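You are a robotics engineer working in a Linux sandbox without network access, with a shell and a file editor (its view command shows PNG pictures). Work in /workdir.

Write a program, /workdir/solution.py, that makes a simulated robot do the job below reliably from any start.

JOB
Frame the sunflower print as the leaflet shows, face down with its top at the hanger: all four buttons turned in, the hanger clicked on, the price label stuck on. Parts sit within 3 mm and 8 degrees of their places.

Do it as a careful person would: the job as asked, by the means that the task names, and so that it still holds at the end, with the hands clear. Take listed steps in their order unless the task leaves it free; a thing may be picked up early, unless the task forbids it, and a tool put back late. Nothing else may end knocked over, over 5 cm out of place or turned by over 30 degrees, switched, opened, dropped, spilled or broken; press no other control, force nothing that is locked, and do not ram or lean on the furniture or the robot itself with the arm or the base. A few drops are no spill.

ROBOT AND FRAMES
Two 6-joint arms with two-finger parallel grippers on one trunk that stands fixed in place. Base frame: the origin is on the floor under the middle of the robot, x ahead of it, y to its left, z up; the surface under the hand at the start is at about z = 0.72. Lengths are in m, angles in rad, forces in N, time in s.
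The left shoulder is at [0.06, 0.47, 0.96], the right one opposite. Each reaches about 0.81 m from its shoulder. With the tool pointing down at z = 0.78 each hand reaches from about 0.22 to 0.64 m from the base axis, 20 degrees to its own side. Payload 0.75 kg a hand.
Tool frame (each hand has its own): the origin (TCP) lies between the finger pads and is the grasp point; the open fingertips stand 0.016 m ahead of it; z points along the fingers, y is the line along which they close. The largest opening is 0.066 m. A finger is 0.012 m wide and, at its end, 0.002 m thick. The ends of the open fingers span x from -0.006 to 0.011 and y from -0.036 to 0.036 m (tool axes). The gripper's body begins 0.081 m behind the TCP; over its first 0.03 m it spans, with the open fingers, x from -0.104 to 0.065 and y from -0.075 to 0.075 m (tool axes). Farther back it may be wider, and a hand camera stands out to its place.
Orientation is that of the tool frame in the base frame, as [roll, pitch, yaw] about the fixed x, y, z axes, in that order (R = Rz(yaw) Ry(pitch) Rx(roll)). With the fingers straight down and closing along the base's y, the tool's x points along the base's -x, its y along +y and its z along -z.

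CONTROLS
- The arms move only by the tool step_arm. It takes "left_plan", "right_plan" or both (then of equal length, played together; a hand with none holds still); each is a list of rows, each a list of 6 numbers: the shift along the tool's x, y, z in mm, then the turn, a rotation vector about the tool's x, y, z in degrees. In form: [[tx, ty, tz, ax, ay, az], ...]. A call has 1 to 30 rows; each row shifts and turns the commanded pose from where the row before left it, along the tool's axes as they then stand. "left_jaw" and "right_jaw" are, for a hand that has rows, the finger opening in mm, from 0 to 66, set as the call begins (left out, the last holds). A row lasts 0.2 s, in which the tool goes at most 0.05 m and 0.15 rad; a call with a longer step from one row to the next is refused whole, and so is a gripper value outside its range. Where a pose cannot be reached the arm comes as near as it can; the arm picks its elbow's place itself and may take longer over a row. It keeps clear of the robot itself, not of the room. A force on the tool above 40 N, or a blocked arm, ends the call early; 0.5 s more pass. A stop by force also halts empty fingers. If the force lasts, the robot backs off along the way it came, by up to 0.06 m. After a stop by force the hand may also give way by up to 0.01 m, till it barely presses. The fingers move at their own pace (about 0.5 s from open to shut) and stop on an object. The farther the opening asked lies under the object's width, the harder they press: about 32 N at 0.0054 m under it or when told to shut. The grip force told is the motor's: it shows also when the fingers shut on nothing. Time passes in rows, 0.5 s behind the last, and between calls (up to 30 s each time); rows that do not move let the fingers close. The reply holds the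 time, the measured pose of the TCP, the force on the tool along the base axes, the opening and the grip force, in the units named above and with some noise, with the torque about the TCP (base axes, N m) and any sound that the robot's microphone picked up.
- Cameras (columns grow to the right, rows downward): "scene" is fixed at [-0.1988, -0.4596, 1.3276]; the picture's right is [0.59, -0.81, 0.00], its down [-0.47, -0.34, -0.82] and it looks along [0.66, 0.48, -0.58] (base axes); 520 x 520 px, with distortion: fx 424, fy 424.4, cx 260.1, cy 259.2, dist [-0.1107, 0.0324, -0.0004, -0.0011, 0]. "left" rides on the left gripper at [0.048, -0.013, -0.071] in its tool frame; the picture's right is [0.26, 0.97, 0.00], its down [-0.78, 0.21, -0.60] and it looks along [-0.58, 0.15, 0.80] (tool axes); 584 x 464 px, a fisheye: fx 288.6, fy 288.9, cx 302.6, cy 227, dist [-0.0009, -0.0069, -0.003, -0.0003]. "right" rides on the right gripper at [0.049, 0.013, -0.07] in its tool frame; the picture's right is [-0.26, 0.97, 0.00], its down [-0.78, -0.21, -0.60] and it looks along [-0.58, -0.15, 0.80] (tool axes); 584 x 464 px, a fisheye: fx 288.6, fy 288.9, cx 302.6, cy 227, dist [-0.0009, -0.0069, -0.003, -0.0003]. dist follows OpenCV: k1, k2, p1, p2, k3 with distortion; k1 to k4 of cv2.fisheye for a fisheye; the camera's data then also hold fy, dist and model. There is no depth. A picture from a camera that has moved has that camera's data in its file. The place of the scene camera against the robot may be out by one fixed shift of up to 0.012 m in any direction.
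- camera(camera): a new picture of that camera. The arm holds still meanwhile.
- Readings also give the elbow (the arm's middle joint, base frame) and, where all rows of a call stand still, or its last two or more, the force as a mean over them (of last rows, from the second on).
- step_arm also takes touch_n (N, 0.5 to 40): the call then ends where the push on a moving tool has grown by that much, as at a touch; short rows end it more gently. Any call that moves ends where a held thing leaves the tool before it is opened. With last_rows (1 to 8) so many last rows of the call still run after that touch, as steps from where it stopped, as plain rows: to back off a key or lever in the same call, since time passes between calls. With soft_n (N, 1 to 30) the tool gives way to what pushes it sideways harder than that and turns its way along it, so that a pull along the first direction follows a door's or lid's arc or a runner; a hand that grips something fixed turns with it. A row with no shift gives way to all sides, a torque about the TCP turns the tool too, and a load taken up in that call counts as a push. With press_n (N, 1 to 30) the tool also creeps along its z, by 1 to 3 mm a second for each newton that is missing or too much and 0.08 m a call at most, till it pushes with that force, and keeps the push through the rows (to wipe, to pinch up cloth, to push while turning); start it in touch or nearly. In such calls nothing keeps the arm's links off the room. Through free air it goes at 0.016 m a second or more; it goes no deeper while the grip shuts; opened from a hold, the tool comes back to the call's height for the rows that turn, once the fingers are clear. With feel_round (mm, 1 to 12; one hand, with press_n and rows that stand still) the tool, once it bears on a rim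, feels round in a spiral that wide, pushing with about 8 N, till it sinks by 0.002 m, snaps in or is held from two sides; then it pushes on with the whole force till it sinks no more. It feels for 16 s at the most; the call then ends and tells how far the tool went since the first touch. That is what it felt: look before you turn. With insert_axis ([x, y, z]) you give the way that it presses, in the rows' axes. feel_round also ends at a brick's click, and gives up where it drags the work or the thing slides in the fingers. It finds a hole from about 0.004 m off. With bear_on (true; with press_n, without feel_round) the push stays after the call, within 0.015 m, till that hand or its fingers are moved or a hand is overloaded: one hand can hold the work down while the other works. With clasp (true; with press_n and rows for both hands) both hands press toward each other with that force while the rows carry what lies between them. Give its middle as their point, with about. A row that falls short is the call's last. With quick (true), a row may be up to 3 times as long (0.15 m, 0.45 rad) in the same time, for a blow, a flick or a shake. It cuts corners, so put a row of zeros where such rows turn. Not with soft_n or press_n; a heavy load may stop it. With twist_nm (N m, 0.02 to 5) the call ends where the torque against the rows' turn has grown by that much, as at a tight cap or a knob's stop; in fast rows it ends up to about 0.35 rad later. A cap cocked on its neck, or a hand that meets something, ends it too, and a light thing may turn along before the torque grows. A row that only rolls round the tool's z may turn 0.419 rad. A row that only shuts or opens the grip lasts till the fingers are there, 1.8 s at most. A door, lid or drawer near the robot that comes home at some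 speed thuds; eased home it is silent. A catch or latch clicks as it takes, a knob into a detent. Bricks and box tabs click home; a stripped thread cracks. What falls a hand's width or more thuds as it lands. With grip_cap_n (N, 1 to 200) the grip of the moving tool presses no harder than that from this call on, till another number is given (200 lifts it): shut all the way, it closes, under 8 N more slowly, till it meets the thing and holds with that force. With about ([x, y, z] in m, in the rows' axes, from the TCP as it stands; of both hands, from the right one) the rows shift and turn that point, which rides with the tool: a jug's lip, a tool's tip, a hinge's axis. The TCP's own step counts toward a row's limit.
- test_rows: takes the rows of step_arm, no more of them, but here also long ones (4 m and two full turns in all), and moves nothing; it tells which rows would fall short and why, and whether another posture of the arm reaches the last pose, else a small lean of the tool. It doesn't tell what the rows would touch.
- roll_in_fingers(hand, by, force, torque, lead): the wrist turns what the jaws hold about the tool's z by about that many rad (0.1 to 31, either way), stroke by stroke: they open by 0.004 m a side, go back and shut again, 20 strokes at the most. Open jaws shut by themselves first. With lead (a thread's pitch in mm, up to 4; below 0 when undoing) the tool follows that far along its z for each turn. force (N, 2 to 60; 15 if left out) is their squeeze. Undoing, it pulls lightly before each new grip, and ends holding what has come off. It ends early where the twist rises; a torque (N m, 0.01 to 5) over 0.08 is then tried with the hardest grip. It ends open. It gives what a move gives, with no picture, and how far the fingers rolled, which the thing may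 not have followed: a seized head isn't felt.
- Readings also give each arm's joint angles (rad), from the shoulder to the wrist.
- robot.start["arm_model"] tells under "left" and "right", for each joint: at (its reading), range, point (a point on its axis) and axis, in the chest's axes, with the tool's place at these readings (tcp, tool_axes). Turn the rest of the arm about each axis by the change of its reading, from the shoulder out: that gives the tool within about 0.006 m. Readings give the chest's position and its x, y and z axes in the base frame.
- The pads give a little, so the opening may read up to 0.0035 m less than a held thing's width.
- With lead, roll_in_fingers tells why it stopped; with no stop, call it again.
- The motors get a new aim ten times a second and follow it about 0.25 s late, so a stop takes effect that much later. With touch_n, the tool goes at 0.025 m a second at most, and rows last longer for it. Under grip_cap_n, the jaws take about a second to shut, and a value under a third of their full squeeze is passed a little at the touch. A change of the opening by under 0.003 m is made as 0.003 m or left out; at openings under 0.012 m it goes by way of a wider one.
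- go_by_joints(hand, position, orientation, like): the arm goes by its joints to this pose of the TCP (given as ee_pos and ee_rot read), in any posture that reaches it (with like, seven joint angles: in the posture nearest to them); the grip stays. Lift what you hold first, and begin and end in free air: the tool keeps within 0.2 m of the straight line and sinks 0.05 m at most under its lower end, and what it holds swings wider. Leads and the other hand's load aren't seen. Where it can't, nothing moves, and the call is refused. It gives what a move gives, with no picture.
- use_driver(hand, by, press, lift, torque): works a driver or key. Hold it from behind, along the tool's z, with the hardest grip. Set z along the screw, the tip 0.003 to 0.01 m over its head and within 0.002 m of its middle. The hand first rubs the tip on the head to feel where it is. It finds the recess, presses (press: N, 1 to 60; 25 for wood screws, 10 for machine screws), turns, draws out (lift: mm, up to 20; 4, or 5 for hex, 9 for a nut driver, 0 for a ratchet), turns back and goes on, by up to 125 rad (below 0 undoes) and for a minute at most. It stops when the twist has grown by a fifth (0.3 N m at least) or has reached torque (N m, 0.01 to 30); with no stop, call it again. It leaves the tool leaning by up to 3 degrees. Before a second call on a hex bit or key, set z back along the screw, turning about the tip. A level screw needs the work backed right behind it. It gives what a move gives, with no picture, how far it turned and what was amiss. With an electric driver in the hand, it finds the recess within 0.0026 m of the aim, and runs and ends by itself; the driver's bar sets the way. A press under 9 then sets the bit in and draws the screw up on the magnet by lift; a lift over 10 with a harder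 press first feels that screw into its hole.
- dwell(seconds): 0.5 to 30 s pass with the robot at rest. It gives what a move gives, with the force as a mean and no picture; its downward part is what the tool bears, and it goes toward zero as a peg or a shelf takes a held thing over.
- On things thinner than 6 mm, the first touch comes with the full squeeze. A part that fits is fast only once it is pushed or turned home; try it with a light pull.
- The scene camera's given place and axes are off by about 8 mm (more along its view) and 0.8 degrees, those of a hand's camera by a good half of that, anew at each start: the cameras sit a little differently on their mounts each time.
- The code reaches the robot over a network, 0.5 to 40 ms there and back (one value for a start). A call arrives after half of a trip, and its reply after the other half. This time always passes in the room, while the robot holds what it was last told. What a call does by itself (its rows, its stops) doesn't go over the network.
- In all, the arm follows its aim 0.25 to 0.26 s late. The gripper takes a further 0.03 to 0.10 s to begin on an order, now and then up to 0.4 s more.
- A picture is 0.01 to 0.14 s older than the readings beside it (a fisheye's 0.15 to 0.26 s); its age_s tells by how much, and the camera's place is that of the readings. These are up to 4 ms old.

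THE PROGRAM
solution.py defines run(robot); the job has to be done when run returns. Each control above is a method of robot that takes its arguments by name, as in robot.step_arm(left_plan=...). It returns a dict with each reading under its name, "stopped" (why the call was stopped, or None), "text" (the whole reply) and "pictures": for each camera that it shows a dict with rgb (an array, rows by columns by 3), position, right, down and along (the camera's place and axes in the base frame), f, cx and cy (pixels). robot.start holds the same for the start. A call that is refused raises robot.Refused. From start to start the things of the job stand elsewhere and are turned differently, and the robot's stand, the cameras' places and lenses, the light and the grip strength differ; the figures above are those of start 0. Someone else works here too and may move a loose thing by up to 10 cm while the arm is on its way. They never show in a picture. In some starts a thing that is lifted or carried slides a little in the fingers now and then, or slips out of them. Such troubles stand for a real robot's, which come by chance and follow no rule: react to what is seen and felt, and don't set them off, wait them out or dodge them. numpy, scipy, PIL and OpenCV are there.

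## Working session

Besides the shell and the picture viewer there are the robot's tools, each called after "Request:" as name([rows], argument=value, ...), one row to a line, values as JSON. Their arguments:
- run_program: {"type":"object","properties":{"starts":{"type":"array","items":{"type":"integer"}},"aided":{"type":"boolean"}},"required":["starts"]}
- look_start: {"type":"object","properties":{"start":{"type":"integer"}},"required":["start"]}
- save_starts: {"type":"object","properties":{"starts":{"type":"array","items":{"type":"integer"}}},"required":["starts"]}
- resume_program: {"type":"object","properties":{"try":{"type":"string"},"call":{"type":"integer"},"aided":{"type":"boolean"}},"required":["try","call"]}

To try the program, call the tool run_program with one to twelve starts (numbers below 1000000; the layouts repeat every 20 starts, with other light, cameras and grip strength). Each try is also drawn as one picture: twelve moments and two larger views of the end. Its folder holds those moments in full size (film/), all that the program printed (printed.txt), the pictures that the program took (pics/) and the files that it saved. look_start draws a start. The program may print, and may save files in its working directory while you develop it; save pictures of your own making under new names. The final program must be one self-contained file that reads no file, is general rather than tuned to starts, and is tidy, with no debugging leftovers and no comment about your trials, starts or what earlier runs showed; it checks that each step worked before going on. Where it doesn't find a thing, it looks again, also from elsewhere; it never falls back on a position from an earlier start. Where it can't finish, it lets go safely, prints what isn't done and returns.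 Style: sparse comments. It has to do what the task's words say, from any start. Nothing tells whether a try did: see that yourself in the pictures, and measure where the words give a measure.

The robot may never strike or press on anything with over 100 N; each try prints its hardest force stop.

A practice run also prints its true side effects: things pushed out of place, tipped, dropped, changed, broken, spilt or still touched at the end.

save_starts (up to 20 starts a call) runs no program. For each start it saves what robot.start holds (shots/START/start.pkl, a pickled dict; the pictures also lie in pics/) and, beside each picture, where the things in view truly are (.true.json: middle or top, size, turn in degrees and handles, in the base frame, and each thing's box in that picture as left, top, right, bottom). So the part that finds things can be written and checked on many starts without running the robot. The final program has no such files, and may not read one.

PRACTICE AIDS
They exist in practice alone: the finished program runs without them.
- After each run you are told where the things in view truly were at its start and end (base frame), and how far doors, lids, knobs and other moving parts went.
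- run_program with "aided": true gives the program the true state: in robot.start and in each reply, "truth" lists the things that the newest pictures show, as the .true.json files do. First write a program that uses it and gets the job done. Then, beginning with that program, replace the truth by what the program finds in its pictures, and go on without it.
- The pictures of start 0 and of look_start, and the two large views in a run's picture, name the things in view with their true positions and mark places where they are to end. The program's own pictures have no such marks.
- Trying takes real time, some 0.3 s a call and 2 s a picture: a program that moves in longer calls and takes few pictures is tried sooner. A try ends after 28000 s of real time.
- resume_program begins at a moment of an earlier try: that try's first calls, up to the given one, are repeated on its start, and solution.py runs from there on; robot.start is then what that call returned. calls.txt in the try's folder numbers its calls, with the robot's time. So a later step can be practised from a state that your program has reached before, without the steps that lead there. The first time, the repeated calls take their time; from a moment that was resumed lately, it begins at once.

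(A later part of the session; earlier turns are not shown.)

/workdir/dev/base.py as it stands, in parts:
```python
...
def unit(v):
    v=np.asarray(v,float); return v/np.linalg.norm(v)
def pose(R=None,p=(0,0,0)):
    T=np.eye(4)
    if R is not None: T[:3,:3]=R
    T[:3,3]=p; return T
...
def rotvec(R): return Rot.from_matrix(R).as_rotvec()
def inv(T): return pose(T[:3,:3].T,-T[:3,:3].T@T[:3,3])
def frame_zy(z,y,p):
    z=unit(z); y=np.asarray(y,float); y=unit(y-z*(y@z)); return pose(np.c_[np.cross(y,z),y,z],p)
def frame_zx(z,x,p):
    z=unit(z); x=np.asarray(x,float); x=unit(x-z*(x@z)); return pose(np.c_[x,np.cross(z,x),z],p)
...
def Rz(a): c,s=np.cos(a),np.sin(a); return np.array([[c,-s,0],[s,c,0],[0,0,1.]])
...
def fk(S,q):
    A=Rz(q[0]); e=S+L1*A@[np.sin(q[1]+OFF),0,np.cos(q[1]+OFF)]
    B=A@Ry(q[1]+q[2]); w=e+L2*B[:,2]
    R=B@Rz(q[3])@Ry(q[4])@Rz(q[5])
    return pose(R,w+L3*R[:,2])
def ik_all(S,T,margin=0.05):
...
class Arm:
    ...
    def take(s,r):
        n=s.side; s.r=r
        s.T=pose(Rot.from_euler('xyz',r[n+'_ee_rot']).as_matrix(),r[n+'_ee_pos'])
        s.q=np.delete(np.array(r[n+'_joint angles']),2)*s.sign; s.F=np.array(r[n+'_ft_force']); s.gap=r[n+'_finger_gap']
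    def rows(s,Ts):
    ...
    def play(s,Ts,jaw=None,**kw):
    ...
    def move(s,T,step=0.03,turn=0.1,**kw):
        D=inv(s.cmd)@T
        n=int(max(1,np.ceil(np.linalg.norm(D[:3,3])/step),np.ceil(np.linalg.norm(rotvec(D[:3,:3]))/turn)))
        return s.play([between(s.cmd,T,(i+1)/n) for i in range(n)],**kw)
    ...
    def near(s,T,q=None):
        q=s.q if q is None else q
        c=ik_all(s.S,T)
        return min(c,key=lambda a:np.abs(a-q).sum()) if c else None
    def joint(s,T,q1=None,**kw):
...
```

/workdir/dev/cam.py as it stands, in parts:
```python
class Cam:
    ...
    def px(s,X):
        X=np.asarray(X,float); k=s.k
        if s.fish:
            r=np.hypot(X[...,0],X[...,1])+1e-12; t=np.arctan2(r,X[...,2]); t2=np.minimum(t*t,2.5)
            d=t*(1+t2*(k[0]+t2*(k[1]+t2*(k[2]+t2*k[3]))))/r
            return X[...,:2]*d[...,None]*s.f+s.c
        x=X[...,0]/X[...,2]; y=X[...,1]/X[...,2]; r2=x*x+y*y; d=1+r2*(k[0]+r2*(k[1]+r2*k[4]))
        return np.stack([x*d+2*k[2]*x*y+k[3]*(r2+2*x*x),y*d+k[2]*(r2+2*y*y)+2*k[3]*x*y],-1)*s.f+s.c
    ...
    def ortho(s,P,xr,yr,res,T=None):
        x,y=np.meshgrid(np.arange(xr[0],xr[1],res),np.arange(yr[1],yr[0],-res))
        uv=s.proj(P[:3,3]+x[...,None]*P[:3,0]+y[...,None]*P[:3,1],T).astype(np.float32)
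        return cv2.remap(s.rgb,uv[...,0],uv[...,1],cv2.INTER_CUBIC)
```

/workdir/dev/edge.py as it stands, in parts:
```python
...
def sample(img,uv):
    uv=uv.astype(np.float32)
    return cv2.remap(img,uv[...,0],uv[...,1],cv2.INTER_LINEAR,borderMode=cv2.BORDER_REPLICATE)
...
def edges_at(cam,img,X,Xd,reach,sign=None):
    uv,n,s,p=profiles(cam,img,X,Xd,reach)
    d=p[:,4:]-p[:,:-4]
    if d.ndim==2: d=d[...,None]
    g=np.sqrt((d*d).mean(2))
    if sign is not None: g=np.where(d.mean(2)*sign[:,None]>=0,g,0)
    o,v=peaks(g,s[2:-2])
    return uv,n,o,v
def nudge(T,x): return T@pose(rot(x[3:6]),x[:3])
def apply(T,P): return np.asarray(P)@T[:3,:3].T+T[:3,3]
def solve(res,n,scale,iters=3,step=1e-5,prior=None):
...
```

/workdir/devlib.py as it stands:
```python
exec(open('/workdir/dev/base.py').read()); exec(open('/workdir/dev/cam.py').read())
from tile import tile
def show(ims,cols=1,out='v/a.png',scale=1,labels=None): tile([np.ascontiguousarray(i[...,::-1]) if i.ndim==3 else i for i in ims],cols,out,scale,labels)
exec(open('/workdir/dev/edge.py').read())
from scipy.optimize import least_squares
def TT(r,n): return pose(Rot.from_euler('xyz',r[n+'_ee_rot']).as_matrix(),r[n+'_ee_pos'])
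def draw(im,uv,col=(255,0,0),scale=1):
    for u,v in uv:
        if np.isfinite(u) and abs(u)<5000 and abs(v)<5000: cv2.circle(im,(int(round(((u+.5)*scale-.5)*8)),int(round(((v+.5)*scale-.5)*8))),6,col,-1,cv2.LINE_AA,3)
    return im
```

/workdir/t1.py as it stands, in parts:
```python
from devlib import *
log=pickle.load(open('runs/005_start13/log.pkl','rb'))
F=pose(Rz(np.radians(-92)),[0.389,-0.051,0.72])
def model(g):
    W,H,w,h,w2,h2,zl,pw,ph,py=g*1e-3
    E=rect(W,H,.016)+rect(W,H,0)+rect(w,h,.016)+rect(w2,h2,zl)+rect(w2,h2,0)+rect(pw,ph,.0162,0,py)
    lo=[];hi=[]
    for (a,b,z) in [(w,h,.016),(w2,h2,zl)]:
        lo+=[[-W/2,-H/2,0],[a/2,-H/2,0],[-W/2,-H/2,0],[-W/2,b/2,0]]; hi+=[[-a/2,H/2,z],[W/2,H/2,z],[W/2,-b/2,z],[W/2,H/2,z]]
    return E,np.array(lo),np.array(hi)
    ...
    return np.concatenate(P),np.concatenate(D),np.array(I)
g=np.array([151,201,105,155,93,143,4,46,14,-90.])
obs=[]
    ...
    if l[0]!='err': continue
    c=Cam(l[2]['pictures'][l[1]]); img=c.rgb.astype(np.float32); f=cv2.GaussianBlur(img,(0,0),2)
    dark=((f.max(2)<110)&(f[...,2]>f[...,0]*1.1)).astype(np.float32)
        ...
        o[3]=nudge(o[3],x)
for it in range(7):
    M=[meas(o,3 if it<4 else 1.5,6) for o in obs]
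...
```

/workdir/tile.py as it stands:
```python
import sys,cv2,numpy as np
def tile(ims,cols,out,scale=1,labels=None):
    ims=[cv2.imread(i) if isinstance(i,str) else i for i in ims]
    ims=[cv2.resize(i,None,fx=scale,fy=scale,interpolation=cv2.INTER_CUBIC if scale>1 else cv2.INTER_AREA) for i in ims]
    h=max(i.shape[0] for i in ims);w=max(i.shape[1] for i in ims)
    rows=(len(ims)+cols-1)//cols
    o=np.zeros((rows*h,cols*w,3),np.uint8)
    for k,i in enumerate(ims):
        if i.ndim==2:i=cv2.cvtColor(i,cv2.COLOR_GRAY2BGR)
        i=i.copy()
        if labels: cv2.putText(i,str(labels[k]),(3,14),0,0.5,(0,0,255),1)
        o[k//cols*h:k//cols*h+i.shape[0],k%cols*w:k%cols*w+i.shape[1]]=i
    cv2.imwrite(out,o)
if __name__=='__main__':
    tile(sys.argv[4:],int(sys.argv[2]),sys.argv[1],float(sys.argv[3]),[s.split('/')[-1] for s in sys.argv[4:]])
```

Request:
run_program(starts=[13], aided=true)

```text
start 13: the program ran to its end; ended at 115 s after 56 calls; force stops 0; side effects: none; picture: runs/007_start13/film.png
truly, at the start (base frame, m): picture frame middle [0.389, -0.051, 0.728], turned -92.0 degrees; glass pane middle [0.464, 0.325, 0.802], turned -95.0 degrees; window mat middle [0.522, -0.261, 0.802], turned -108.0 degrees; sunflower print middle [0.587, 0.413, 0.802], turned -66.0 degrees; backing board middle [0.68, -0.268, 0.802], turned -79.0 degrees; price label middle [0.297, -0.309, 0.795], turned -60.0 degrees; picture hanger middle [0.408, 0.113, 0.725], turned -155.0 degrees; left turn button middle [0.393, 0.009, 0.741], turned to 0.0 degrees (shut 0.0, open 90.0); label feeder middle [0.337, -0.286, 0.757], turned -60.0 degrees; bottom turn button middle [0.475, -0.034, 0.741], turned to 0.0 degrees (shut 0.0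, open 90.0); top turn button middle [0.301, -0.101, 0.741], turned to 0.0 degrees (shut 0.0, open 90.0); right turn button middle [0.385, -0.112, 0.741], turned to 0.0 degrees (shut 0.0, open 90.0); sheet holder middle [0.521, -0.261, 0.731], turned -108.0 degrees; hanger block middle [0.34, 0.34, 0.729], turned -90.0 degrees; sheet holder middle [0.466, 0.325, 0.731], turned -95.0 degrees; framing leaflet middle [0.725, 0.045, 0.853], turned -90.0 degrees
truly, at the end (base frame, m): picture frame middle [0.389, -0.051, 0.728], turned -92.0 degrees; glass pane middle [0.464, 0.325, 0.802], turned -95.0 degrees; window mat middle [0.522, -0.261, 0.802], turned -108.0 degrees; sunflower print middle [0.587, 0.413, 0.802], turned -66.0 degrees; backing board middle [0.68, -0.268, 0.802], turned -79.0 degrees; price label middle [0.297, -0.309, 0.795], turned -60.0 degrees; picture hanger middle [0.408, 0.113, 0.725], turned -155.0 degrees; left turn button middle [0.393, 0.009, 0.741], turned to 0.0 degrees (shut 0.0, open 90.0); bottom turn button middle [0.475, -0.034, 0.741], turned to 0.0 degrees (shut 0.0, open 90.0); right turn button middle [0.385, -0.112, 0.741], turned to 0.0 degrees (shut 0.0, open 90.0); top turn button middle [0.301, -0.101, 0.741], turned to 0.0 degrees (shut 0.0, open 90.0); label feeder middle [0.337, -0.286, 0.757], turned -60.0 degrees; sheet holder middle [0.521, -0.261, 0.731], turned -108.0 degrees; sheet holder middle [0.466, 0.325, 0.731], turned -95.0 degrees; framing leaflet middle [0.725, 0.045, 0.853], turned -90.0 degrees; hanger block middle [0.34, 0.34, 0.729], turned -90.0 degrees
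truly, parts that move: left turn button turns from 0 (shut) to 90 (open) degrees: 0 at the start, 0 to 0 on the way, 0 at the end; bottom turn button turns from 0 (shut) to 90 (open) degrees: 0 at the start, 0 to 0 on the way, 0 at the end; top turn button turns from 0 (shut) to 90 (open) degrees: 0 at the start, 0 to 0 on the way, 0 at the end; right turn button turns from 0 (shut) to 90 (open) degrees: 0 at the start, 0 to 0 on the way, 0 at the end
 -5.8   7.5   2.2  -4.8  |   3.3  -1.4   8.3
  3.2 -13.8  -6.6   6.3   6.5  -2.8  |   3.2  -1.4  10.6
  4.4 -16.3  -5.1   5.5   4.1  -0.2  |   3.5  -1.2  11.1
  3.4 -11.1  -5.4  12.4   5.5  -4.8  |   3.5  -1.4   9.5
  4.3 -10.6  -6.3   2.7   6.1   0.8  |   3.3  -0.5   8.3
  3.5 -10.0  -6.1   2.7   6.6  -0.2  |   2.9  -0.6   8.0
  3.6  -8.6  -6.5   0.7   4.1   2.8  |   2.7  -0.8   6.9
degauss
  0.6   8.7  -2.0  -2.1   4.8   6.3  |   0.2   1.5  -3.9
  0.1   8.7  -0.3   2.9   3.5  -3.3  |   0.2   1.2  -3.8
  0.5   6.8   3.4   4.2  -0.4  -2.7  |  -0.0   1.3  -4.1
 -0.3   7.4   5.7   8.9  -0.3  -6.9  |  -0.3   1.4  -4.4
  1.5   8.8   2.8   6.2   1.3  -5.5  |   0.7   1.8  -4.5
  1.8   8.9   2.1   9.7   1.2  -2.8  |   1.1   1.4  -3.9
  1.9   8.6   1.2   6.6   1.1  -2.8  |   1.0   1.4  -3.9
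  1.0   9.1  -2.0   7.0   3.0  -2.2  |   1.0   0.6  -3.1
degauss1
  1.5   7.2   3.8   4.7  -0.6  -3.1  |   0.4   1.7  -4.3
  0.1   4.1   1.0   1.7   3.0   2.4  |   0.1   1.1  -2.0
 -0.2   0.8  -0.3   1.4   2.2  -2.0  |   0.1   0.2   0.0
  1.5   6.4   0.5   2.6   0.6   1.1  |   0.7   1.1  -3.1
  0.8   2.8  -2.0   0.9   3.3   1.8  |   0.7   0.5  -0.5
  1.3   6.3   0.5   6.5   1.9  -2.4  |   0.9   0.9  -2.5
  1.4   6.6  -0.2   6.4   1.9  -2.0  |   1.0   0.8  -2.5
  1.7   5.8   0.1   6.8   1.0  -3.5  |   1.1   0.7  -2.2
pulse
 0.6   1.5   5.2   0.2  10.0   2.0  -4.2  |   1.3   0.5  -1.4
 0.8   2.4   5.2   0.3  10.0   2.0  -6.6  |   1.7   0.8  -1.4
 1.0   2.1   5.6  -0.4  11.5   3.6  -8.7  |   1.8   0.7  -1.1
 1.2   3.0   4.8  -1.8   5.8   2.7  -0.8  |   1.9   0.9  -1.1
 1.4   4.3   5.0  -2.3  10.8   5.2  -8.9  |   3.0   1.2  -0.2
 1.4   3.7   5.2  -2.0   5.2   7.7  -3.4  |   2.4   2.0  -0.9
 1.4   3.8   4.2  -1.0   8.7   6.5  -1.4  |   2.6   1.7  -0.3
 1.6   3.4   4.2  -2.6   5.6   8.2   0.3  |   2.4   1.7  -0.1
 1.6   2.4   4.6  -4.3   5.4   7.7  -6.0  |   2.1   0.9   0.1
 2.0   3.3   4.4  -4.8   5.5   7.0  -1.5  |   2.5   0.9   0.3
-0.6   1.6   4.2  -0.8   5.8  -1.0   0.6  |   1.0   0.0  -1.4
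-0.8   1.7   4.9  -1.9   4.9   2.1  -1.4  |   1.2   0.4  -1.3
-1.0   1.2   3.7   1.4   2.9   0.2  -4.5  |   0.5   0.9  -2.0
-1.2   0.9   4.5   0.9   2.4  -4.9  -2.1  |   0.1  -0.1  -2.8
-1.4  -0.5   9.0   3.2  12.5  -3.4 -15.5  |  -0.1  -0.1  -4.4
-1.4  -0.0   7.8   5.5   5.2  -4.0  -6.2  |  -0.6   1.1  -5.4
-1.4  -0.0   8.1   5.3   4.8  -3.4  -8.8  |  -0.6   1.2  -5.5
-1.6  -2.4  10.1   6.0   6.1   0.4  -9.6  |  -1.5   1.4  -6.3
-2.0  -1.3  15.3   5.5   3.4   1.3  -2.7  |  -1.3   2.5  -9.1
```

```bash
cd /workdir; cat $(ls -d runs/* | tail -1)/printed.txt | head -20
```

```text
[-1.2538  0.7046  1.5447  1.3014  1.0153 -0.5143]
fast
  3.3 -14.0  -8.1   4.7   9.0   1.8  |   3.4  -1.2  11.2
  5.0  -9.9 -14.8   5.7   6.9   1.3  |   4.6  -2.5  10.8
  4.2 -11.8 -13.6   6.4   7.8   1.7  |   4.3  -2.6  11.7
  5.0 -11.1 -10.5   6.9   6.2   3.6  |   4.3  -1.7  10.3
  6.6 -14.5  -7.2   5.8   3.4   2.4  |   4.7  -1.0  10.8
  5.9 -14.3  -5.7  14.1   2.0  -3.8  |   4.7  -1.7  11.2
  5.1 -10.9  -6.7  10.9   4.3  -2.0  |   4.2  -1.3   9.5
  4.5  -9.4  -4.1  12.5   2.5  -3.7  |   3.7  -1.1   8.0
slow
  4.4 -11.7  -5.5   8.4   4.0  -6.3  |   3.6  -1.1   9.2
  4.1 -10.3  -5.8   7.5   2.2  -4.8  |   3.3  -1.4   8.3
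  3.2 -13.8  -6.6   6.3   6.5  -2.8  |   3.2  -1.4  10.6
  4.4 -16.3  -5.1   5.5   4.1  -0.2  |   3.5  -1.2  11.1
  3.4 -11.1  -5.4  12.4   5.5  -4.8  |   3.5  -1.4   9.5
  4.3 -10.6  -6.3   2.7   6.1   0.8  |   3.3  -0.5   8.3
  3.5 -10.0  -6.1   2.7   6.6  -0.2  |   2.9  -0.6   8.0
  3.6  -8.6  -6.5   0.7   4.1   2.8  |   2.7  -0.8   6.9
degauss
```

```bash
cd /workdir; cat > t3.py <<'E'
from devlib import *
log=pickle.load(open('runs/005_start13/log.pkl','rb'))
obs=[]; keys={}
def add(key,p,r,side):
    c=Cam(p); C=inv(TT(r,side))@c.T
    if key not in keys: keys[key]=[len(keys),C]
    img=np.sqrt(c.rgb.astype(np.float32).mean(2)/255)*255
    obs.append((key,c,img,r[side+'_finger_gap']))
for k in range(20):
    s=pickle.load(open(f'shots/{k}/start.pkl','rb'))
    for side in ['left','right']: add((k,side),s['pictures'][side],s,side)
for l in log:
    if l[0]=='gap' and l[3][l[1]+'_finger_gap']>0.02: add((13,l[1]),l[2]['pictures'][l[1]],l[3],l[1])
    if l[0]=='err' and len(obs)%3==0 and 0: add((13,l[1]),l[2]['pictures'][l[1]],l[3],l[1])
for side in ['left','right']: print(np.mean([C for (k,s),(i,C) in keys.items() if s==side],0).round(5))
g=np.array([[11,0,16],[1,0,16], [1,0,16],[-13,5,-45], [11,1.5,16],[18,17,-28]])*1e-3
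def pts(g,gap):
    P=[];D=[];S=[]
    for s in (1,-1):
        for i,n in enumerate([8,30,24]):
            a,b=[p*[1,s,1]+[0,s*gap/2,0] for p in g[2*i:2*i+2]]; t=np.linspace(.15 if i==0 else .05,.85 if i==0 else 1,n)[:,None]
            P.append(a+t*(b-a));D.append(np.tile(unit(b-a),(n,1)));S+=[s*(-1 if i<2 else 1)]*n
    return np.concatenate(P),np.concatenate(D),np.array(S)
M={k:C.copy() for k,(i,C) in keys.items()}
def meas(o,C,reach):
    P,D,S=pts(g,o[3]); T=inv(C)
    uv,n,off,v=edges_at(o[1],o[2],apply(T,P),apply(T,P+D*1e-3),reach,S)
    return uv+n*off[:,:1],n,np.minimum(v[:,0]/40,1)*(v[:,0]>10)
# coarse
for key in keys:
    o=[o for o in obs if o[0]==key][0]; P,D,S=pts(g,o[3]); best=[]
    sm=cv2.GaussianBlur(o[2],(0,0),1.5)
    for dx in np.arange(-9,9.1,1.5):
      for dy in np.arange(-9,9.1,1):
        X=np.array([apply(inv(pose(None,[dx*1e-3,dy*1e-3,dz*1e-3])@M[key]),np.r_[P,P+D*1e-3]) for dz in np.arange(-9,9.1,1.5)])
        uv=o[1].px(X); t=uv[:,len(P):]-uv[:,:len(P)]; uv=uv[:,:len(P)]; t/=np.linalg.norm(t,axis=2,keepdims=True); n=np.stack([t[...,1],-t[...,0]],-1)*S[:,None]
        sc=(np.minimum(sample(sm,uv+2.5*n),150)-np.minimum(sample(sm,uv-2.5*n),150)).mean(1); i=sc.argmax(); best.append((sc[i],dx,dy,-9+1.5*i))
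    b=max(best); M[key]=pose(None,np.array(b[1:])*1e-3)@M[key]
idx=[(0,2),(1,2),(2,0),(2,1),(3,0),(3,1),(4,0),(4,1),(5,0),(5,1),(0,1),(1,1)]
for it,reach in enumerate([6,6,4,3,3,2,2]):
    Ms=[meas(o,M[o[0]],reach) for o in obs]; n0=len(idx)
    def unpack(x):
        gg=g.copy()
        for (a,b),v in zip(idx,x): gg[a,b]+=v
        return gg,{k:nudge(M[k],x[n0+6*i:n0+6+6*i]) for k,(i,C) in keys.items()}
    def res(x):
        gg,MM=unpack(x); out=[]; PP={gap:pts(gg,gap)[0] for gap in set(o[3] for o in obs)}
        for o,(t,n,w) in zip(obs,Ms): out.append(((o[1].px(apply(inv(MM[o[0]]),PP[o[3]]))-t)*n).sum(1)*w)
        for k,(i,C) in keys.items():
            E=inv(C)@MM[k]; out.append(np.r_[E[:3,3]/.004,rotvec(E[:3,:3])/.005]*0.3)
        return np.concatenate(out)
    x,_=solve(res,n0+6*len(keys),max(.7,reach/4),1,prior=np.r_[[.003]*10,.0003,.0003,[1]*6*len(keys)]); r=res(x); g,M=unpack(x); print((g*1000).round(2).tolist(),np.median(np.abs(r)))
d=np.array([np.r_[(M[k][:3,3]-C[:3,3])*1000,np.degrees(rotvec(M[k][:3,:3]@C[:3,:3].T))] for k,(i,C) in keys.items()])
print(d.mean(0),d.std(0),np.abs(d).max(0)); print(np.linalg.norm(d[:,:3],axis=1).round(1)); print(d[26:28])
for s in ['left','right']: E=inv(keys[(13,s)][1])@M[(13,s)]; print(E[:3,3]*1000,rotvec(E[:3,:3])*1000)
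show([draw(cv2.resize(o[1].rgb,None,fx=2,fy=2),o[1].px(apply(inv(M[o[0]]),pts(g,o[3])[0])),scale=2)[200:800,100:1100] for o in [obs[0],obs[5],obs[41],obs[45]]],2)
E
time python3 t3.py
```

```text
[[ 0.2557 -0.7757 -0.577   0.0481]
 [ 0.9668  0.2051  0.1527 -0.0126]
 [-0.0001 -0.5969  0.8023 -0.0707]
 [ 0.      0.      0.      1.    ]]
[[-0.2558 -0.7757 -0.5769  0.0481]
 [ 0.9667 -0.2053 -0.1526  0.0126]
 [-0.0001 -0.5967  0.8024 -0.0695]
 [ 0.      0.      0.      1.    ]]
[[11.0, 0.14, 15.34], [1.0, -0.02, 15.11], [2.23, -0.2, 16.0], [-18.13, 5.42, -45.0], [10.8, 1.56, 16.0], [19.45, 19.2, -28.0]] 0.18124617429194367
[[11.0, 0.07, 14.92], [1.0, -0.12, 14.5], [1.95, -0.29, 16.0], [-20.0, 5.77, -45.0], [10.63, 1.33, 16.0], [19.5, 20.13, -28.0]] 0.11785137373152127
[[11.0, 0.02, 14.72], [1.0, -0.17, 14.34], [1.71, -0.32, 16.0], [-20.49, 5.83, -45.0], [10.34, 1.3, 16.0], [19.24, 20.22, -28.0]] 0.09849886682539602
[[11.0, 0.01, 14.62], [1.0, -0.19, 14.21], [1.56, -0.33, 16.0], [-20.67, 5.83, -45.0], [10.14, 1.26, 16.0], [19.05, 20.21, -28.0]] 0.08972942025076779
[[11.0, 0.01, 14.57], [1.0, -0.2, 14.14], [1.45, -0.34, 16.0], [-20.78, 5.83, -45.0], [10.0, 1.23, 16.0], [18.91, 20.19, -28.0]] 0.08923722309737783
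[[11.0, 0.01, 14.53], [1.0, -0.21, 14.08], [1.38, -0.35, 16.0], [-20.86, 5.83, -45.0], [9.91, 1.21, 16.0], [18.81, 20.18, -28.0]] 0.0885395441672138
[[11.0, 0.01, 14.5], [1.0, -0.21, 14.05], [1.33, -0.35, 16.0], [-20.91, 5.83, -45.0], [9.84, 1.19, 16.0], [18.74, 20.18, -28.0]] 0.0881850581437596
[ 0.3254 -0.7894 -0.2734 -0.0869 -0.0087  0.0759] [3.7648 2.8586 4.6564 0.3539 0.2876 0.5498] [9.2399 6.355  9.9825 0.8356 0.8336 2.2357]
[ 6.9 10.   3.9  2.9  6.9  5.2  3.7  5.3  9.4  4.9  3.4  4.6  7.7  2.1  8.2  7.7  7.4  8.5  2.   9.7  6.5  7.3  7.4  6.9  4.7  7.2  5.   3.5  8.7  9.2  6.6
  4.4  4.4 11.1  7.4 10.4  1.1  5.4  3.8  7.9]
[[-4.4677 -0.94    2.1073 -0.0724  0.2295 -0.3598]
 [-1.7279 -2.771   1.1187 -0.1956 -0.0866 -0.0916]]
[-2.0484  2.0185  4.1248] [ 3.5578  5.5444 -3.6988]
[-2.2355  1.2441  2.3174] [-0.5854  3.9136  0.9151]
real	0m13.258s
user	0m13.468s
sys	0m0.383s
```

View /workdir/v/a.png

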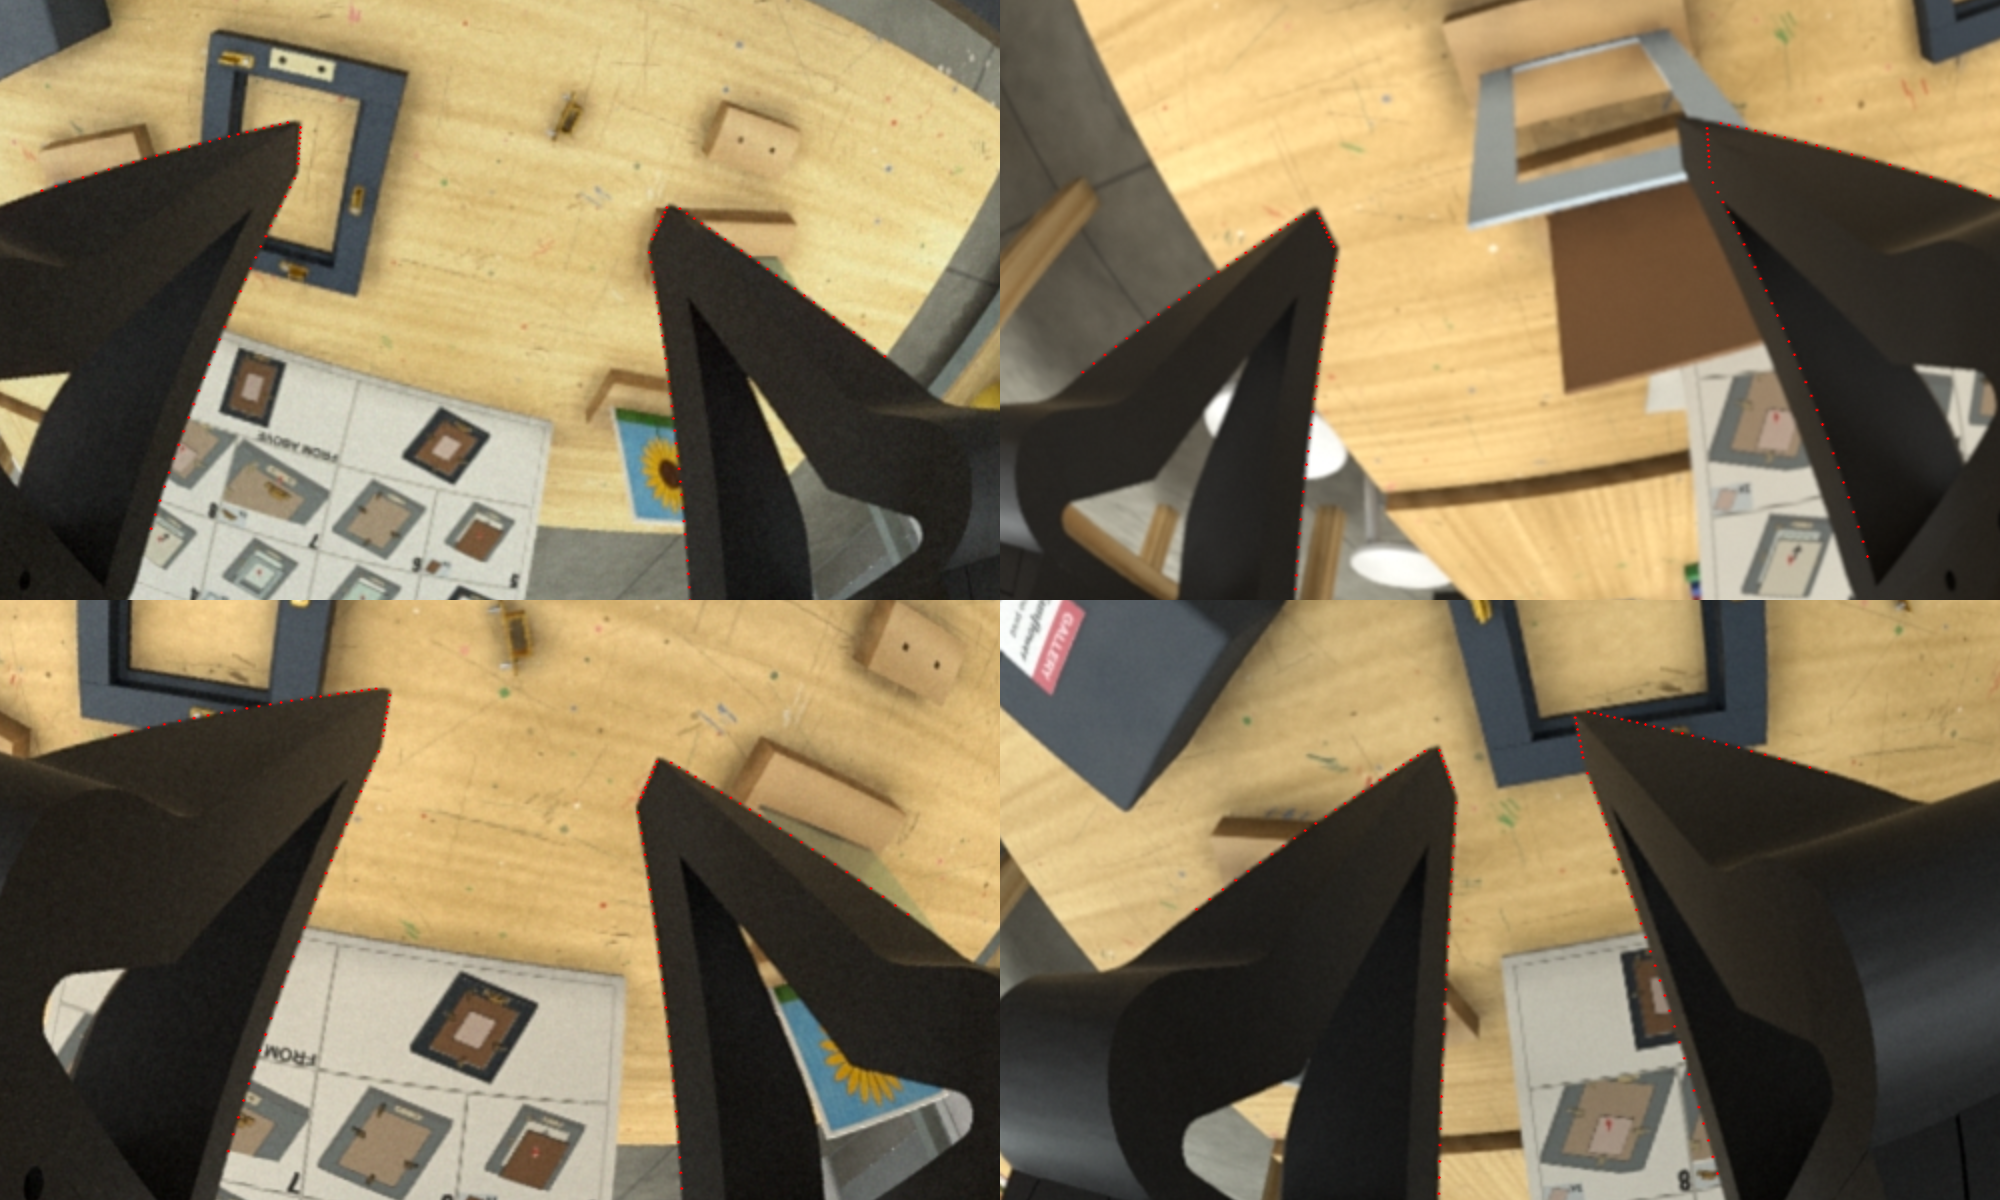

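```bash
cd /workdir; cat > dev/e4.py <<'E'
def run(robot):
    L=Arm(robot,'left'); R=Arm(robot,'right'); L.report=R.report=lambda *a:None
    rng=np.random.default_rng(1); D=[]
    db=np.array([.006,.02,.009,.007,.007,.007])
    for A,T0 in [(L,frame_zy([0.85,0,-0.5],[0,0,1],[0.38,0.1,0.95])),(L,frame_zx([0.1,-0.2,-1],[-1,0,0],[0.35,0.2,0.95])),(R,frame_zy([0.85,0.2,-0.5],[0,0,1],[0.38,-0.1,0.95]))]:
        A.joint(T0); q0=A.near(A.cmd)
        for k in range(50):
            q=A.near(A.T); 
            a=rng.uniform(0.3,2.2,6)*db*np.where(rng.uniform(-1,1,6)*db*2+(q0-q)>0,1,-1)*(rng.uniform(size=6)<0.8)
            A.play([fk(A.S,q+a),fk(A.S,q)],quick=False if np.linalg.norm(fk(A.S,q+a)[:3,3]-A.cmd[:3,3])<0.045 else True)
            D.append((A.side,q,a,A.near(A.T)-q,A.F))
    pickle.dump(D,open('pulse.pkl','wb'))
    # contact
    A=L; A.joint(frame_zx([0,0,-1],[-1,0,0],[0.27,0.13,0.78]),jaw=0)
    for z in np.arange(0.75,0.695,-0.005):
        A.move(frame_zx([0,0,-1],[-1,0,0],[0.27,0.13,z])); print('%.3f'%z,A.T[:3,3],A.F,A.r['stopped'])
    A.move(frame_zx([0,0,-1],[-1,0,0],[0.27,0.13,0.77]))
    print(A.T[:3,3])
    A.move(frame_zx([0,0,-1],[-1,0,0],[0.27,0.13,0.70]),step=0.005,touch_n=5); print(A.T[:3,3],A.F,A.r['stopped'])
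    r=robot.step_arm(left_plan=[[0,0,-30,0,0,0],[0]*6]); A.take(r); print(A.T[:3,3])
    r=robot.go_by_joints(hand='left',position=[0.27,0.13,0.77],orientation=[np.pi,0,np.pi]); A.take(r); print(A.T[:3,3],r['time'])
    r=robot.step_arm(left_plan=[[0]*6]); A.take(r); print(A.T[:3,3],r['time'])
E
cat dev/base.py dev/e4.py > solution.py
```

```text
(no output)
```

Request:
run_program(starts=[13], aided=true)

```text
start 13: the program ran to its end; ended at 174 s after 171 calls; force stops 2, the hardest at 43 N; side effects: none; picture: runs/008_start13/film.png
truly, at the start (base frame, m): picture frame middle [0.389, -0.051, 0.728], turned -92.0 degrees; glass pane middle [0.464, 0.325, 0.802], turned -95.0 degrees; window mat middle [0.522, -0.261, 0.802], turned -108.0 degrees; sunflower print middle [0.587, 0.413, 0.802], turned -66.0 degrees; backing board middle [0.68, -0.268, 0.802], turned -79.0 degrees; price label middle [0.297, -0.309, 0.795], turned -60.0 degrees; picture hanger middle [0.408, 0.113, 0.725], turned -155.0 degrees; left turn button middle [0.393, 0.009, 0.741], turned to 0.0 degrees (shut 0.0, open 90.0); label feeder middle [0.337, -0.286, 0.757], turned -60.0 degrees; bottom turn button middle [0.475, -0.034, 0.741], turned to 0.0 degrees (shut 0.0, open 90.0); top turn button middle [0.301, -0.101, 0.741], turned to 0.0 degrees (shut 0.0, open 90.0); right turn button middle [0.385, -0.112, 0.741], turned to 0.0 degrees (shut 0.0, open 90.0); sheet holder middle [0.521, -0.261, 0.731], turned -108.0 degrees; hanger block middle [0.34, 0.34, 0.729], turned -90.0 degrees; sheet holder middle [0.466, 0.325, 0.731], turned -95.0 degrees; framing leaflet middle [0.725, 0.045, 0.853], turned -90.0 degrees
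truly, at the end (base frame, m): picture frame middle [0.389, -0.051, 0.728], turned -92.0 degrees; glass pane middle [0.464, 0.325, 0.802], turned -95.0 degrees; window mat middle [0.522, -0.261, 0.802], turned -108.0 degrees; sunflower print middle [0.587, 0.413, 0.802], turned -66.0 degrees; backing board middle [0.68, -0.268, 0.802], turned -79.0 degrees; price label middle [0.297, -0.309, 0.795], turned -60.0 degrees; picture hanger middle [0.408, 0.113, 0.725], turned -155.0 degrees; left turn button middle [0.393, 0.009, 0.741], turned to 0.0 degrees (shut 0.0, open 90.0); right turn button middle [0.385, -0.112, 0.741], turned to 0.0 degrees (shut 0.0, open 90.0); hanger block middle [0.34, 0.34, 0.729], turned -90.0 degrees; top turn button middle [0.301, -0.101, 0.741], turned to 0.0 degrees (shut 0.0, open 90.0); bottom turn button middle [0.475, -0.034, 0.741], turned to 0.0 degrees (shut 0.0, open 90.0); label feeder middle [0.337, -0.286, 0.757], turned -60.0 degrees; sheet holder middle [0.466, 0.325, 0.731], turned -95.0 degrees; sheet holder middle [0.521, -0.261, 0.731], turned -108.0 degrees; framing leaflet middle [0.725, 0.045, 0.853], turned -90.0 degrees
truly, parts that move: left turn button turns from 0 (shut) to 90 (open) degrees: 0 at the start, 0 to 0 on the way, 0 at the end; bottom turn button turns from 0 (shut) to 90 (open) degrees: 0 at the start, 0 to 0 on the way, 0 at the end; top turn button turns from 0 (shut) to 90 (open) degrees: 0 at the start, 0 to 0 on the way, 0 at the end; right turn button turns from 0 (shut) to 90 (open) degrees: 0 at the start, 0 to 0 on the way, 0 at the end
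0.750 [0.2698 0.1299 0.757 ] [-2.1  5.6  3.5] None
0.745 [0.2697 0.1297 0.7506] [-4.3  6.3  4.2] None
0.740 [0.2697 0.1297 0.746 ] [-4.6  7.6  4.3] None
0.735 [0.2699 0.1293 0.7415] [-3.9  6.6  3.8] None
0.730 [0.2699 0.1294 0.7374] [-6.5  8.9  8.2] None
0.725 [0.27   0.1294 0.7374] [-7.5 12.4 20.1] None
0.720 [0.2701 0.1304 0.7374] [-0.6  0.6  0.5] stopped in row 1 (left hand): the force on the tool passed its limit at 40 N (the readings are from after the stop); the commanded pose is now the measured one
0.715 [0.2709 0.1291 0.7373] [-3.2  5.4  6.9] None
0.710 [0.271  0.1291 0.7373] [-4.8 10.5 19.2] None
0.705 [0.271  0.129  0.7373] [-8.6 15.5 31. ] None
0.700 [0.2709 0.1291 0.7373] [-0.9  2.  -0.7] stopped in row 1 (left hand): the force on the tool passed its limit at 43 N (the readings are from after the stop); the commanded pose is now the measured one
0.695 [0.271  0.1286 0.7373] [-4.   6.3  8.2] None
[0.2682 0.1334 0.7956]
[0.2716 0.1274 0.7421] [ 1.8 -3.5 -0.6] stopped in row 15 (left hand): the force on the tool changed by as much as was asked; the commanded pose now lies on the row's line, as far along as the tool got
[0.2704 0.1314 0.7658]
[0.2698 0.1321 0.7659] 173.5
[0.2697 0.1321 0.7658] 174.2
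```

```bash
cd /workdir; python3 - <<'E'
from devlib import *
import glob
D=pickle.load(open(sorted(glob.glob('runs/*'))[-1]+'/pulse.pkl','rb'))
im=np.full((3*300,6*300,3),255,np.uint8)
db=np.array([.006,.02,.009,.007,.007,.007])
for i,(s,q,a,d,F) in enumerate(D):
    for j in range(6):
        o=np.array([j*300+150,i//50*300+150])
        cv2.line(im,tuple(o-[140,0]),tuple(o+[140,0]),(200,200,200));cv2.line(im,tuple(o-[0,140]),tuple(o+[0,140]),(200,200,200))
        for k in range(-2,3): cv2.line(im,tuple(o+[60*k,-3]),tuple(o+[60*k,3]),(0,0,0)); cv2.line(im,tuple(o+[-3,60*k]),tuple(o+[3,60*k]),(0,0,0))
        cv2.circle(im,tuple((o+[a[j]/db[j]*60,np.clip(-d[j]*12000,-145,145)]).astype(int)),2,(255,0,0),-1)
show([im])
E
```

```text
(no output)
```

View /workdir/v/a.png

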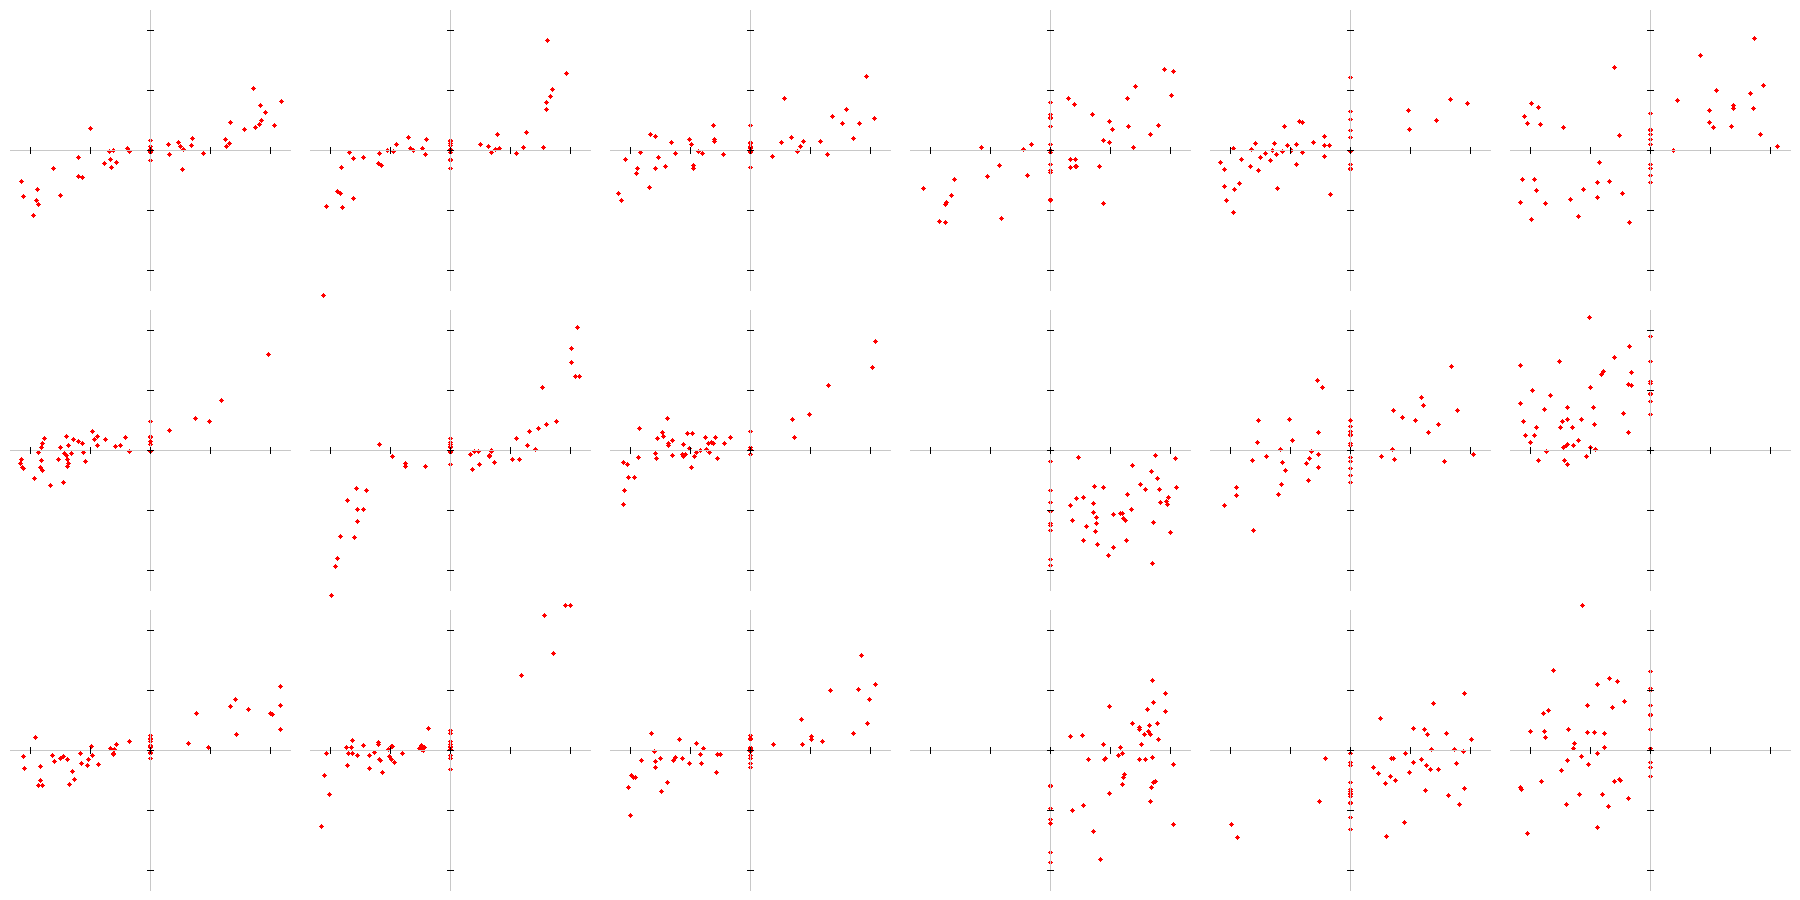

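```bash
cd /workdir; python3 - <<'E'
s=open('t1.py').read()
s=s[:s.index('pickle.dump')].replace('for it in range(7)','for it in range(0)').replace("[151,201,105,155,93,143,4,46,14,-90.]","[150.87,201.,103.32,153.14,91.98,141.88,5.68,48.31,14.24,-91.6]")
s+='''
for side in ['left','right']:
  O=[o for o in obs if o[4][1]==side]; M=[meas(o,1.5,6) for o in O]; P=pts(model(g)[0])[0]
  S=np.array([.06,.47 if side=='left' else -.47,.96]); sg=np.array([-1,1,1,-1,1,-1.]) if side=='left' else np.ones(6)
  Q=[];
  for o in O:
    r=o[4][3]; Tt=TT(r,side); q0=np.delete(r[side+'_joint angles'],2)*sg; Q.append(min(ik_all(S,Tt,0),key=lambda a:np.abs(a-q0).sum())); C=inv(Tt)@o[0].T
  for fs,ss in [(1e-9,1e-9),(.02,1e-9),(1e-9,.02),(.02,.02)]:
    def res(x):
        out=[]
        for i,(o,(ok,t,n,w),q) in enumerate(zip(O,M,Q)):
            T=inv(fk(S,q+x[:6]+x[19+6*i:25+6*i])@nudge(C,x[6:12]))@nudge(F,np.r_[x[12:14],0,0,0,x[14]])
            uv=(o[0].px(apply(T,P[ok]*(1+x[16])))-o[0].c)*(1+x[15])+o[0].c+x[17:19]*300
            out.append(((uv-t[ok])*n[ok]).sum(1)*w[ok]/0.5)
        return np.concatenate(out)
    pr=np.r_[[.02]*6,[.005]*3,[.005]*3,.0004,.0004,.005,fs,ss,fs/4,fs/4,[.0005,.0005,.0005,.002,.002,.002]*len(O)]
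    x=np.zeros(len(pr))
    for sc in [100,10,1,1]:
        r=res(x); J=np.stack([(res(x+1e-6*e)-r)/1e-6 for e in np.eye(len(x))],1); w=1/(1+(r/sc)**2)
        A=J.T@(J*w[:,None])+np.diag(pr**-2.); x-=np.linalg.solve(A,J.T@(r*w)+x*pr**-2.)
    r=res(x); print(side,(x[:19]*1000).round(1),'cost %.0f %.0f'%(np.log(1+r*r).sum(),((x/pr)**2).sum()),(x[19:].reshape(-1,6).std(0)*1000).round(1))
'''
open('t4.py','w').write(s)
E
python3 t4.py
```

```text
left [-1.8  1.5 -1.5  8.1  2.2 26.4 -2.3  1.4  7.3  3.6  1.7  3.5  0.2  0.2 -3.1 -0.   0.  -0.  -0. ] cost 703 21 [0.1 0.4 0.2 0.5 0.6 0.7]
left [ -1.9   0.6   0.    8.2   2.2  28.3  -2.3   0.8  10.3   6.5  -0.2   2.2  -0.1  -0.   -3.8 -11.4   0.   -2.4  -5. ] cost 649 31 [0.2 0.4 0.2 0.7 0.8 0.8]
left [-1.8  1.4 -1.5  8.2  2.3 26.3 -2.3  1.6  6.   3.6  1.6  3.4  0.3  0.2 -3.  -0.   5.2 -0.  -0. ] cost 701 21 [0.1 0.4 0.2 0.5 0.6 0.7]
left [ -1.9   0.3   0.2   8.4   2.4  28.   -2.4   1.5   6.7   6.7  -0.7   1.8  -0.1  -0.   -3.4 -13.2  16.5  -2.6  -5.4] cost 643 26 [0.1 0.4 0.2 0.8 0.7 0.8]
right [ 12.8  -0.5   3.4 -16.6 -28.2  -7.5  -1.4   2.    5.1   0.9   2.8   1.6  -1.3   1.2  17.   -0.   -0.    0.   -0. ] cost 756 82 [0.3 0.6 0.3 0.8 1.2 0.9]
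right [ 12.8  -1.4   4.6 -16.4 -28.2  -7.2  -1.2   1.4   7.7   4.3   3.3   2.   -1.    1.   16.3  -9.9   0.    1.1  -5.1] cost 711 80 [0.3 0.6 0.3 1.  1.3 0.9]
right [ 12.9  -1.1   3.9 -16.7 -28.2  -7.4  -1.4   1.8   6.1   1.    2.8   1.6  -1.2   1.2  17.   -0.   -3.5   0.   -0. ] cost 756 80 [0.3 0.6 0.3 0.9 1.2 0.9]
right [ 12.7  -0.4   3.7 -16.3 -28.2  -7.1  -1.3   1.7   6.3   4.8   3.    1.7  -1.1   1.   16.2 -12.    6.9   0.7  -6.1] cost 709 76 [0.3 0.6 0.3 0.9 1.2 0.9]
```

```bash
cd /workdir; python3 - <<'E'
from devlib import *
log=pickle.load(open('runs/005_start13/log.pkl','rb'))
for side in ['left','right']:
    Cs=[inv(TT(l[3],side))@Cam(l[2]['pictures'][side]).T for l in log if l[1]==side]
    d=np.array([np.r_[C[:3,3],rotvec(Cs[0][:3,:3].T@C[:3,:3])] for C in Cs]); print(side,d.mean(0)*1000,d.std(0)*1000)
    g=[Cam(l[2]['pictures'][side]).T for l in log if l[1]==side and l[0]=='gap']
    print(np.array([np.r_[C[:3,3],rotvec(g[0][:3,:3].T@C[:3,:3])] for C in g])*1000)
print(log[0][2].keys(),log[0][2]['text'][:200])
ims=[]
for k in range(20):
    s=pickle.load(open(f'shots/{k}/start.pkl','rb')); c=Cam(s['pictures']['scene'])
    im=c.ortho(pose(Rz(-np.pi/2),[0,0,.72]),(-.6,.6),(.1,.95),.0035).copy()
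    for x in np.arange(.2,.91,.1): cv2.line(im,(0,int((.95-x)/.0035)),(8,int((.95-x)/.0035)),(255,0,0))
    for x in [.2,.65]: im[int((.95-x)/.0035),::4]=(255,0,0)
    im[::4,int(.6/.0035)]=(255,0,0)
    ims.append(im)
show(ims,5,labels=range(20))
E
```

```text
left [ 48.0813 -12.6294 -70.918   -0.1968   0.2777   0.2725] [0.3288 0.432  0.1622 0.5431 0.5672 0.6162]
[[ 335.2      86.5    1011.9       0.        0.        0.    ]
 [ 334.3      86.5    1012.1      -1.9465   -0.1175    3.0118]
 [ 334.3      86.7    1012.3      -3.7602    0.1201    3.1511]
 [ 333.9      86.7    1012.9      -0.9264   -1.7426    1.7064]
 [ 334.       86.8    1012.9      -3.1963   -1.713     1.3843]]
right [ 47.7715  12.2558 -69.5723   0.28    -0.104   -0.546 ] [0.5476 0.6363 0.2859 0.5714 0.7096 0.6525]
[[ 332.1     -85.8    1007.8       0.        0.        0.    ]
 [ 332.2     -86.     1008.       -0.6928   -1.3446    2.0711]
 [ 332.4     -86.2    1008.       -1.3949   -2.4126    4.0542]
 [ 332.5     -86.4    1008.3      -2.3144   -2.0492    4.4222]
 [ 332.3     -86.4    1008.       -3.9834   -0.7607    5.4856]]
dict_keys(['stopped', 'text', 'taken', 'truth', 'pictures']) taken
```

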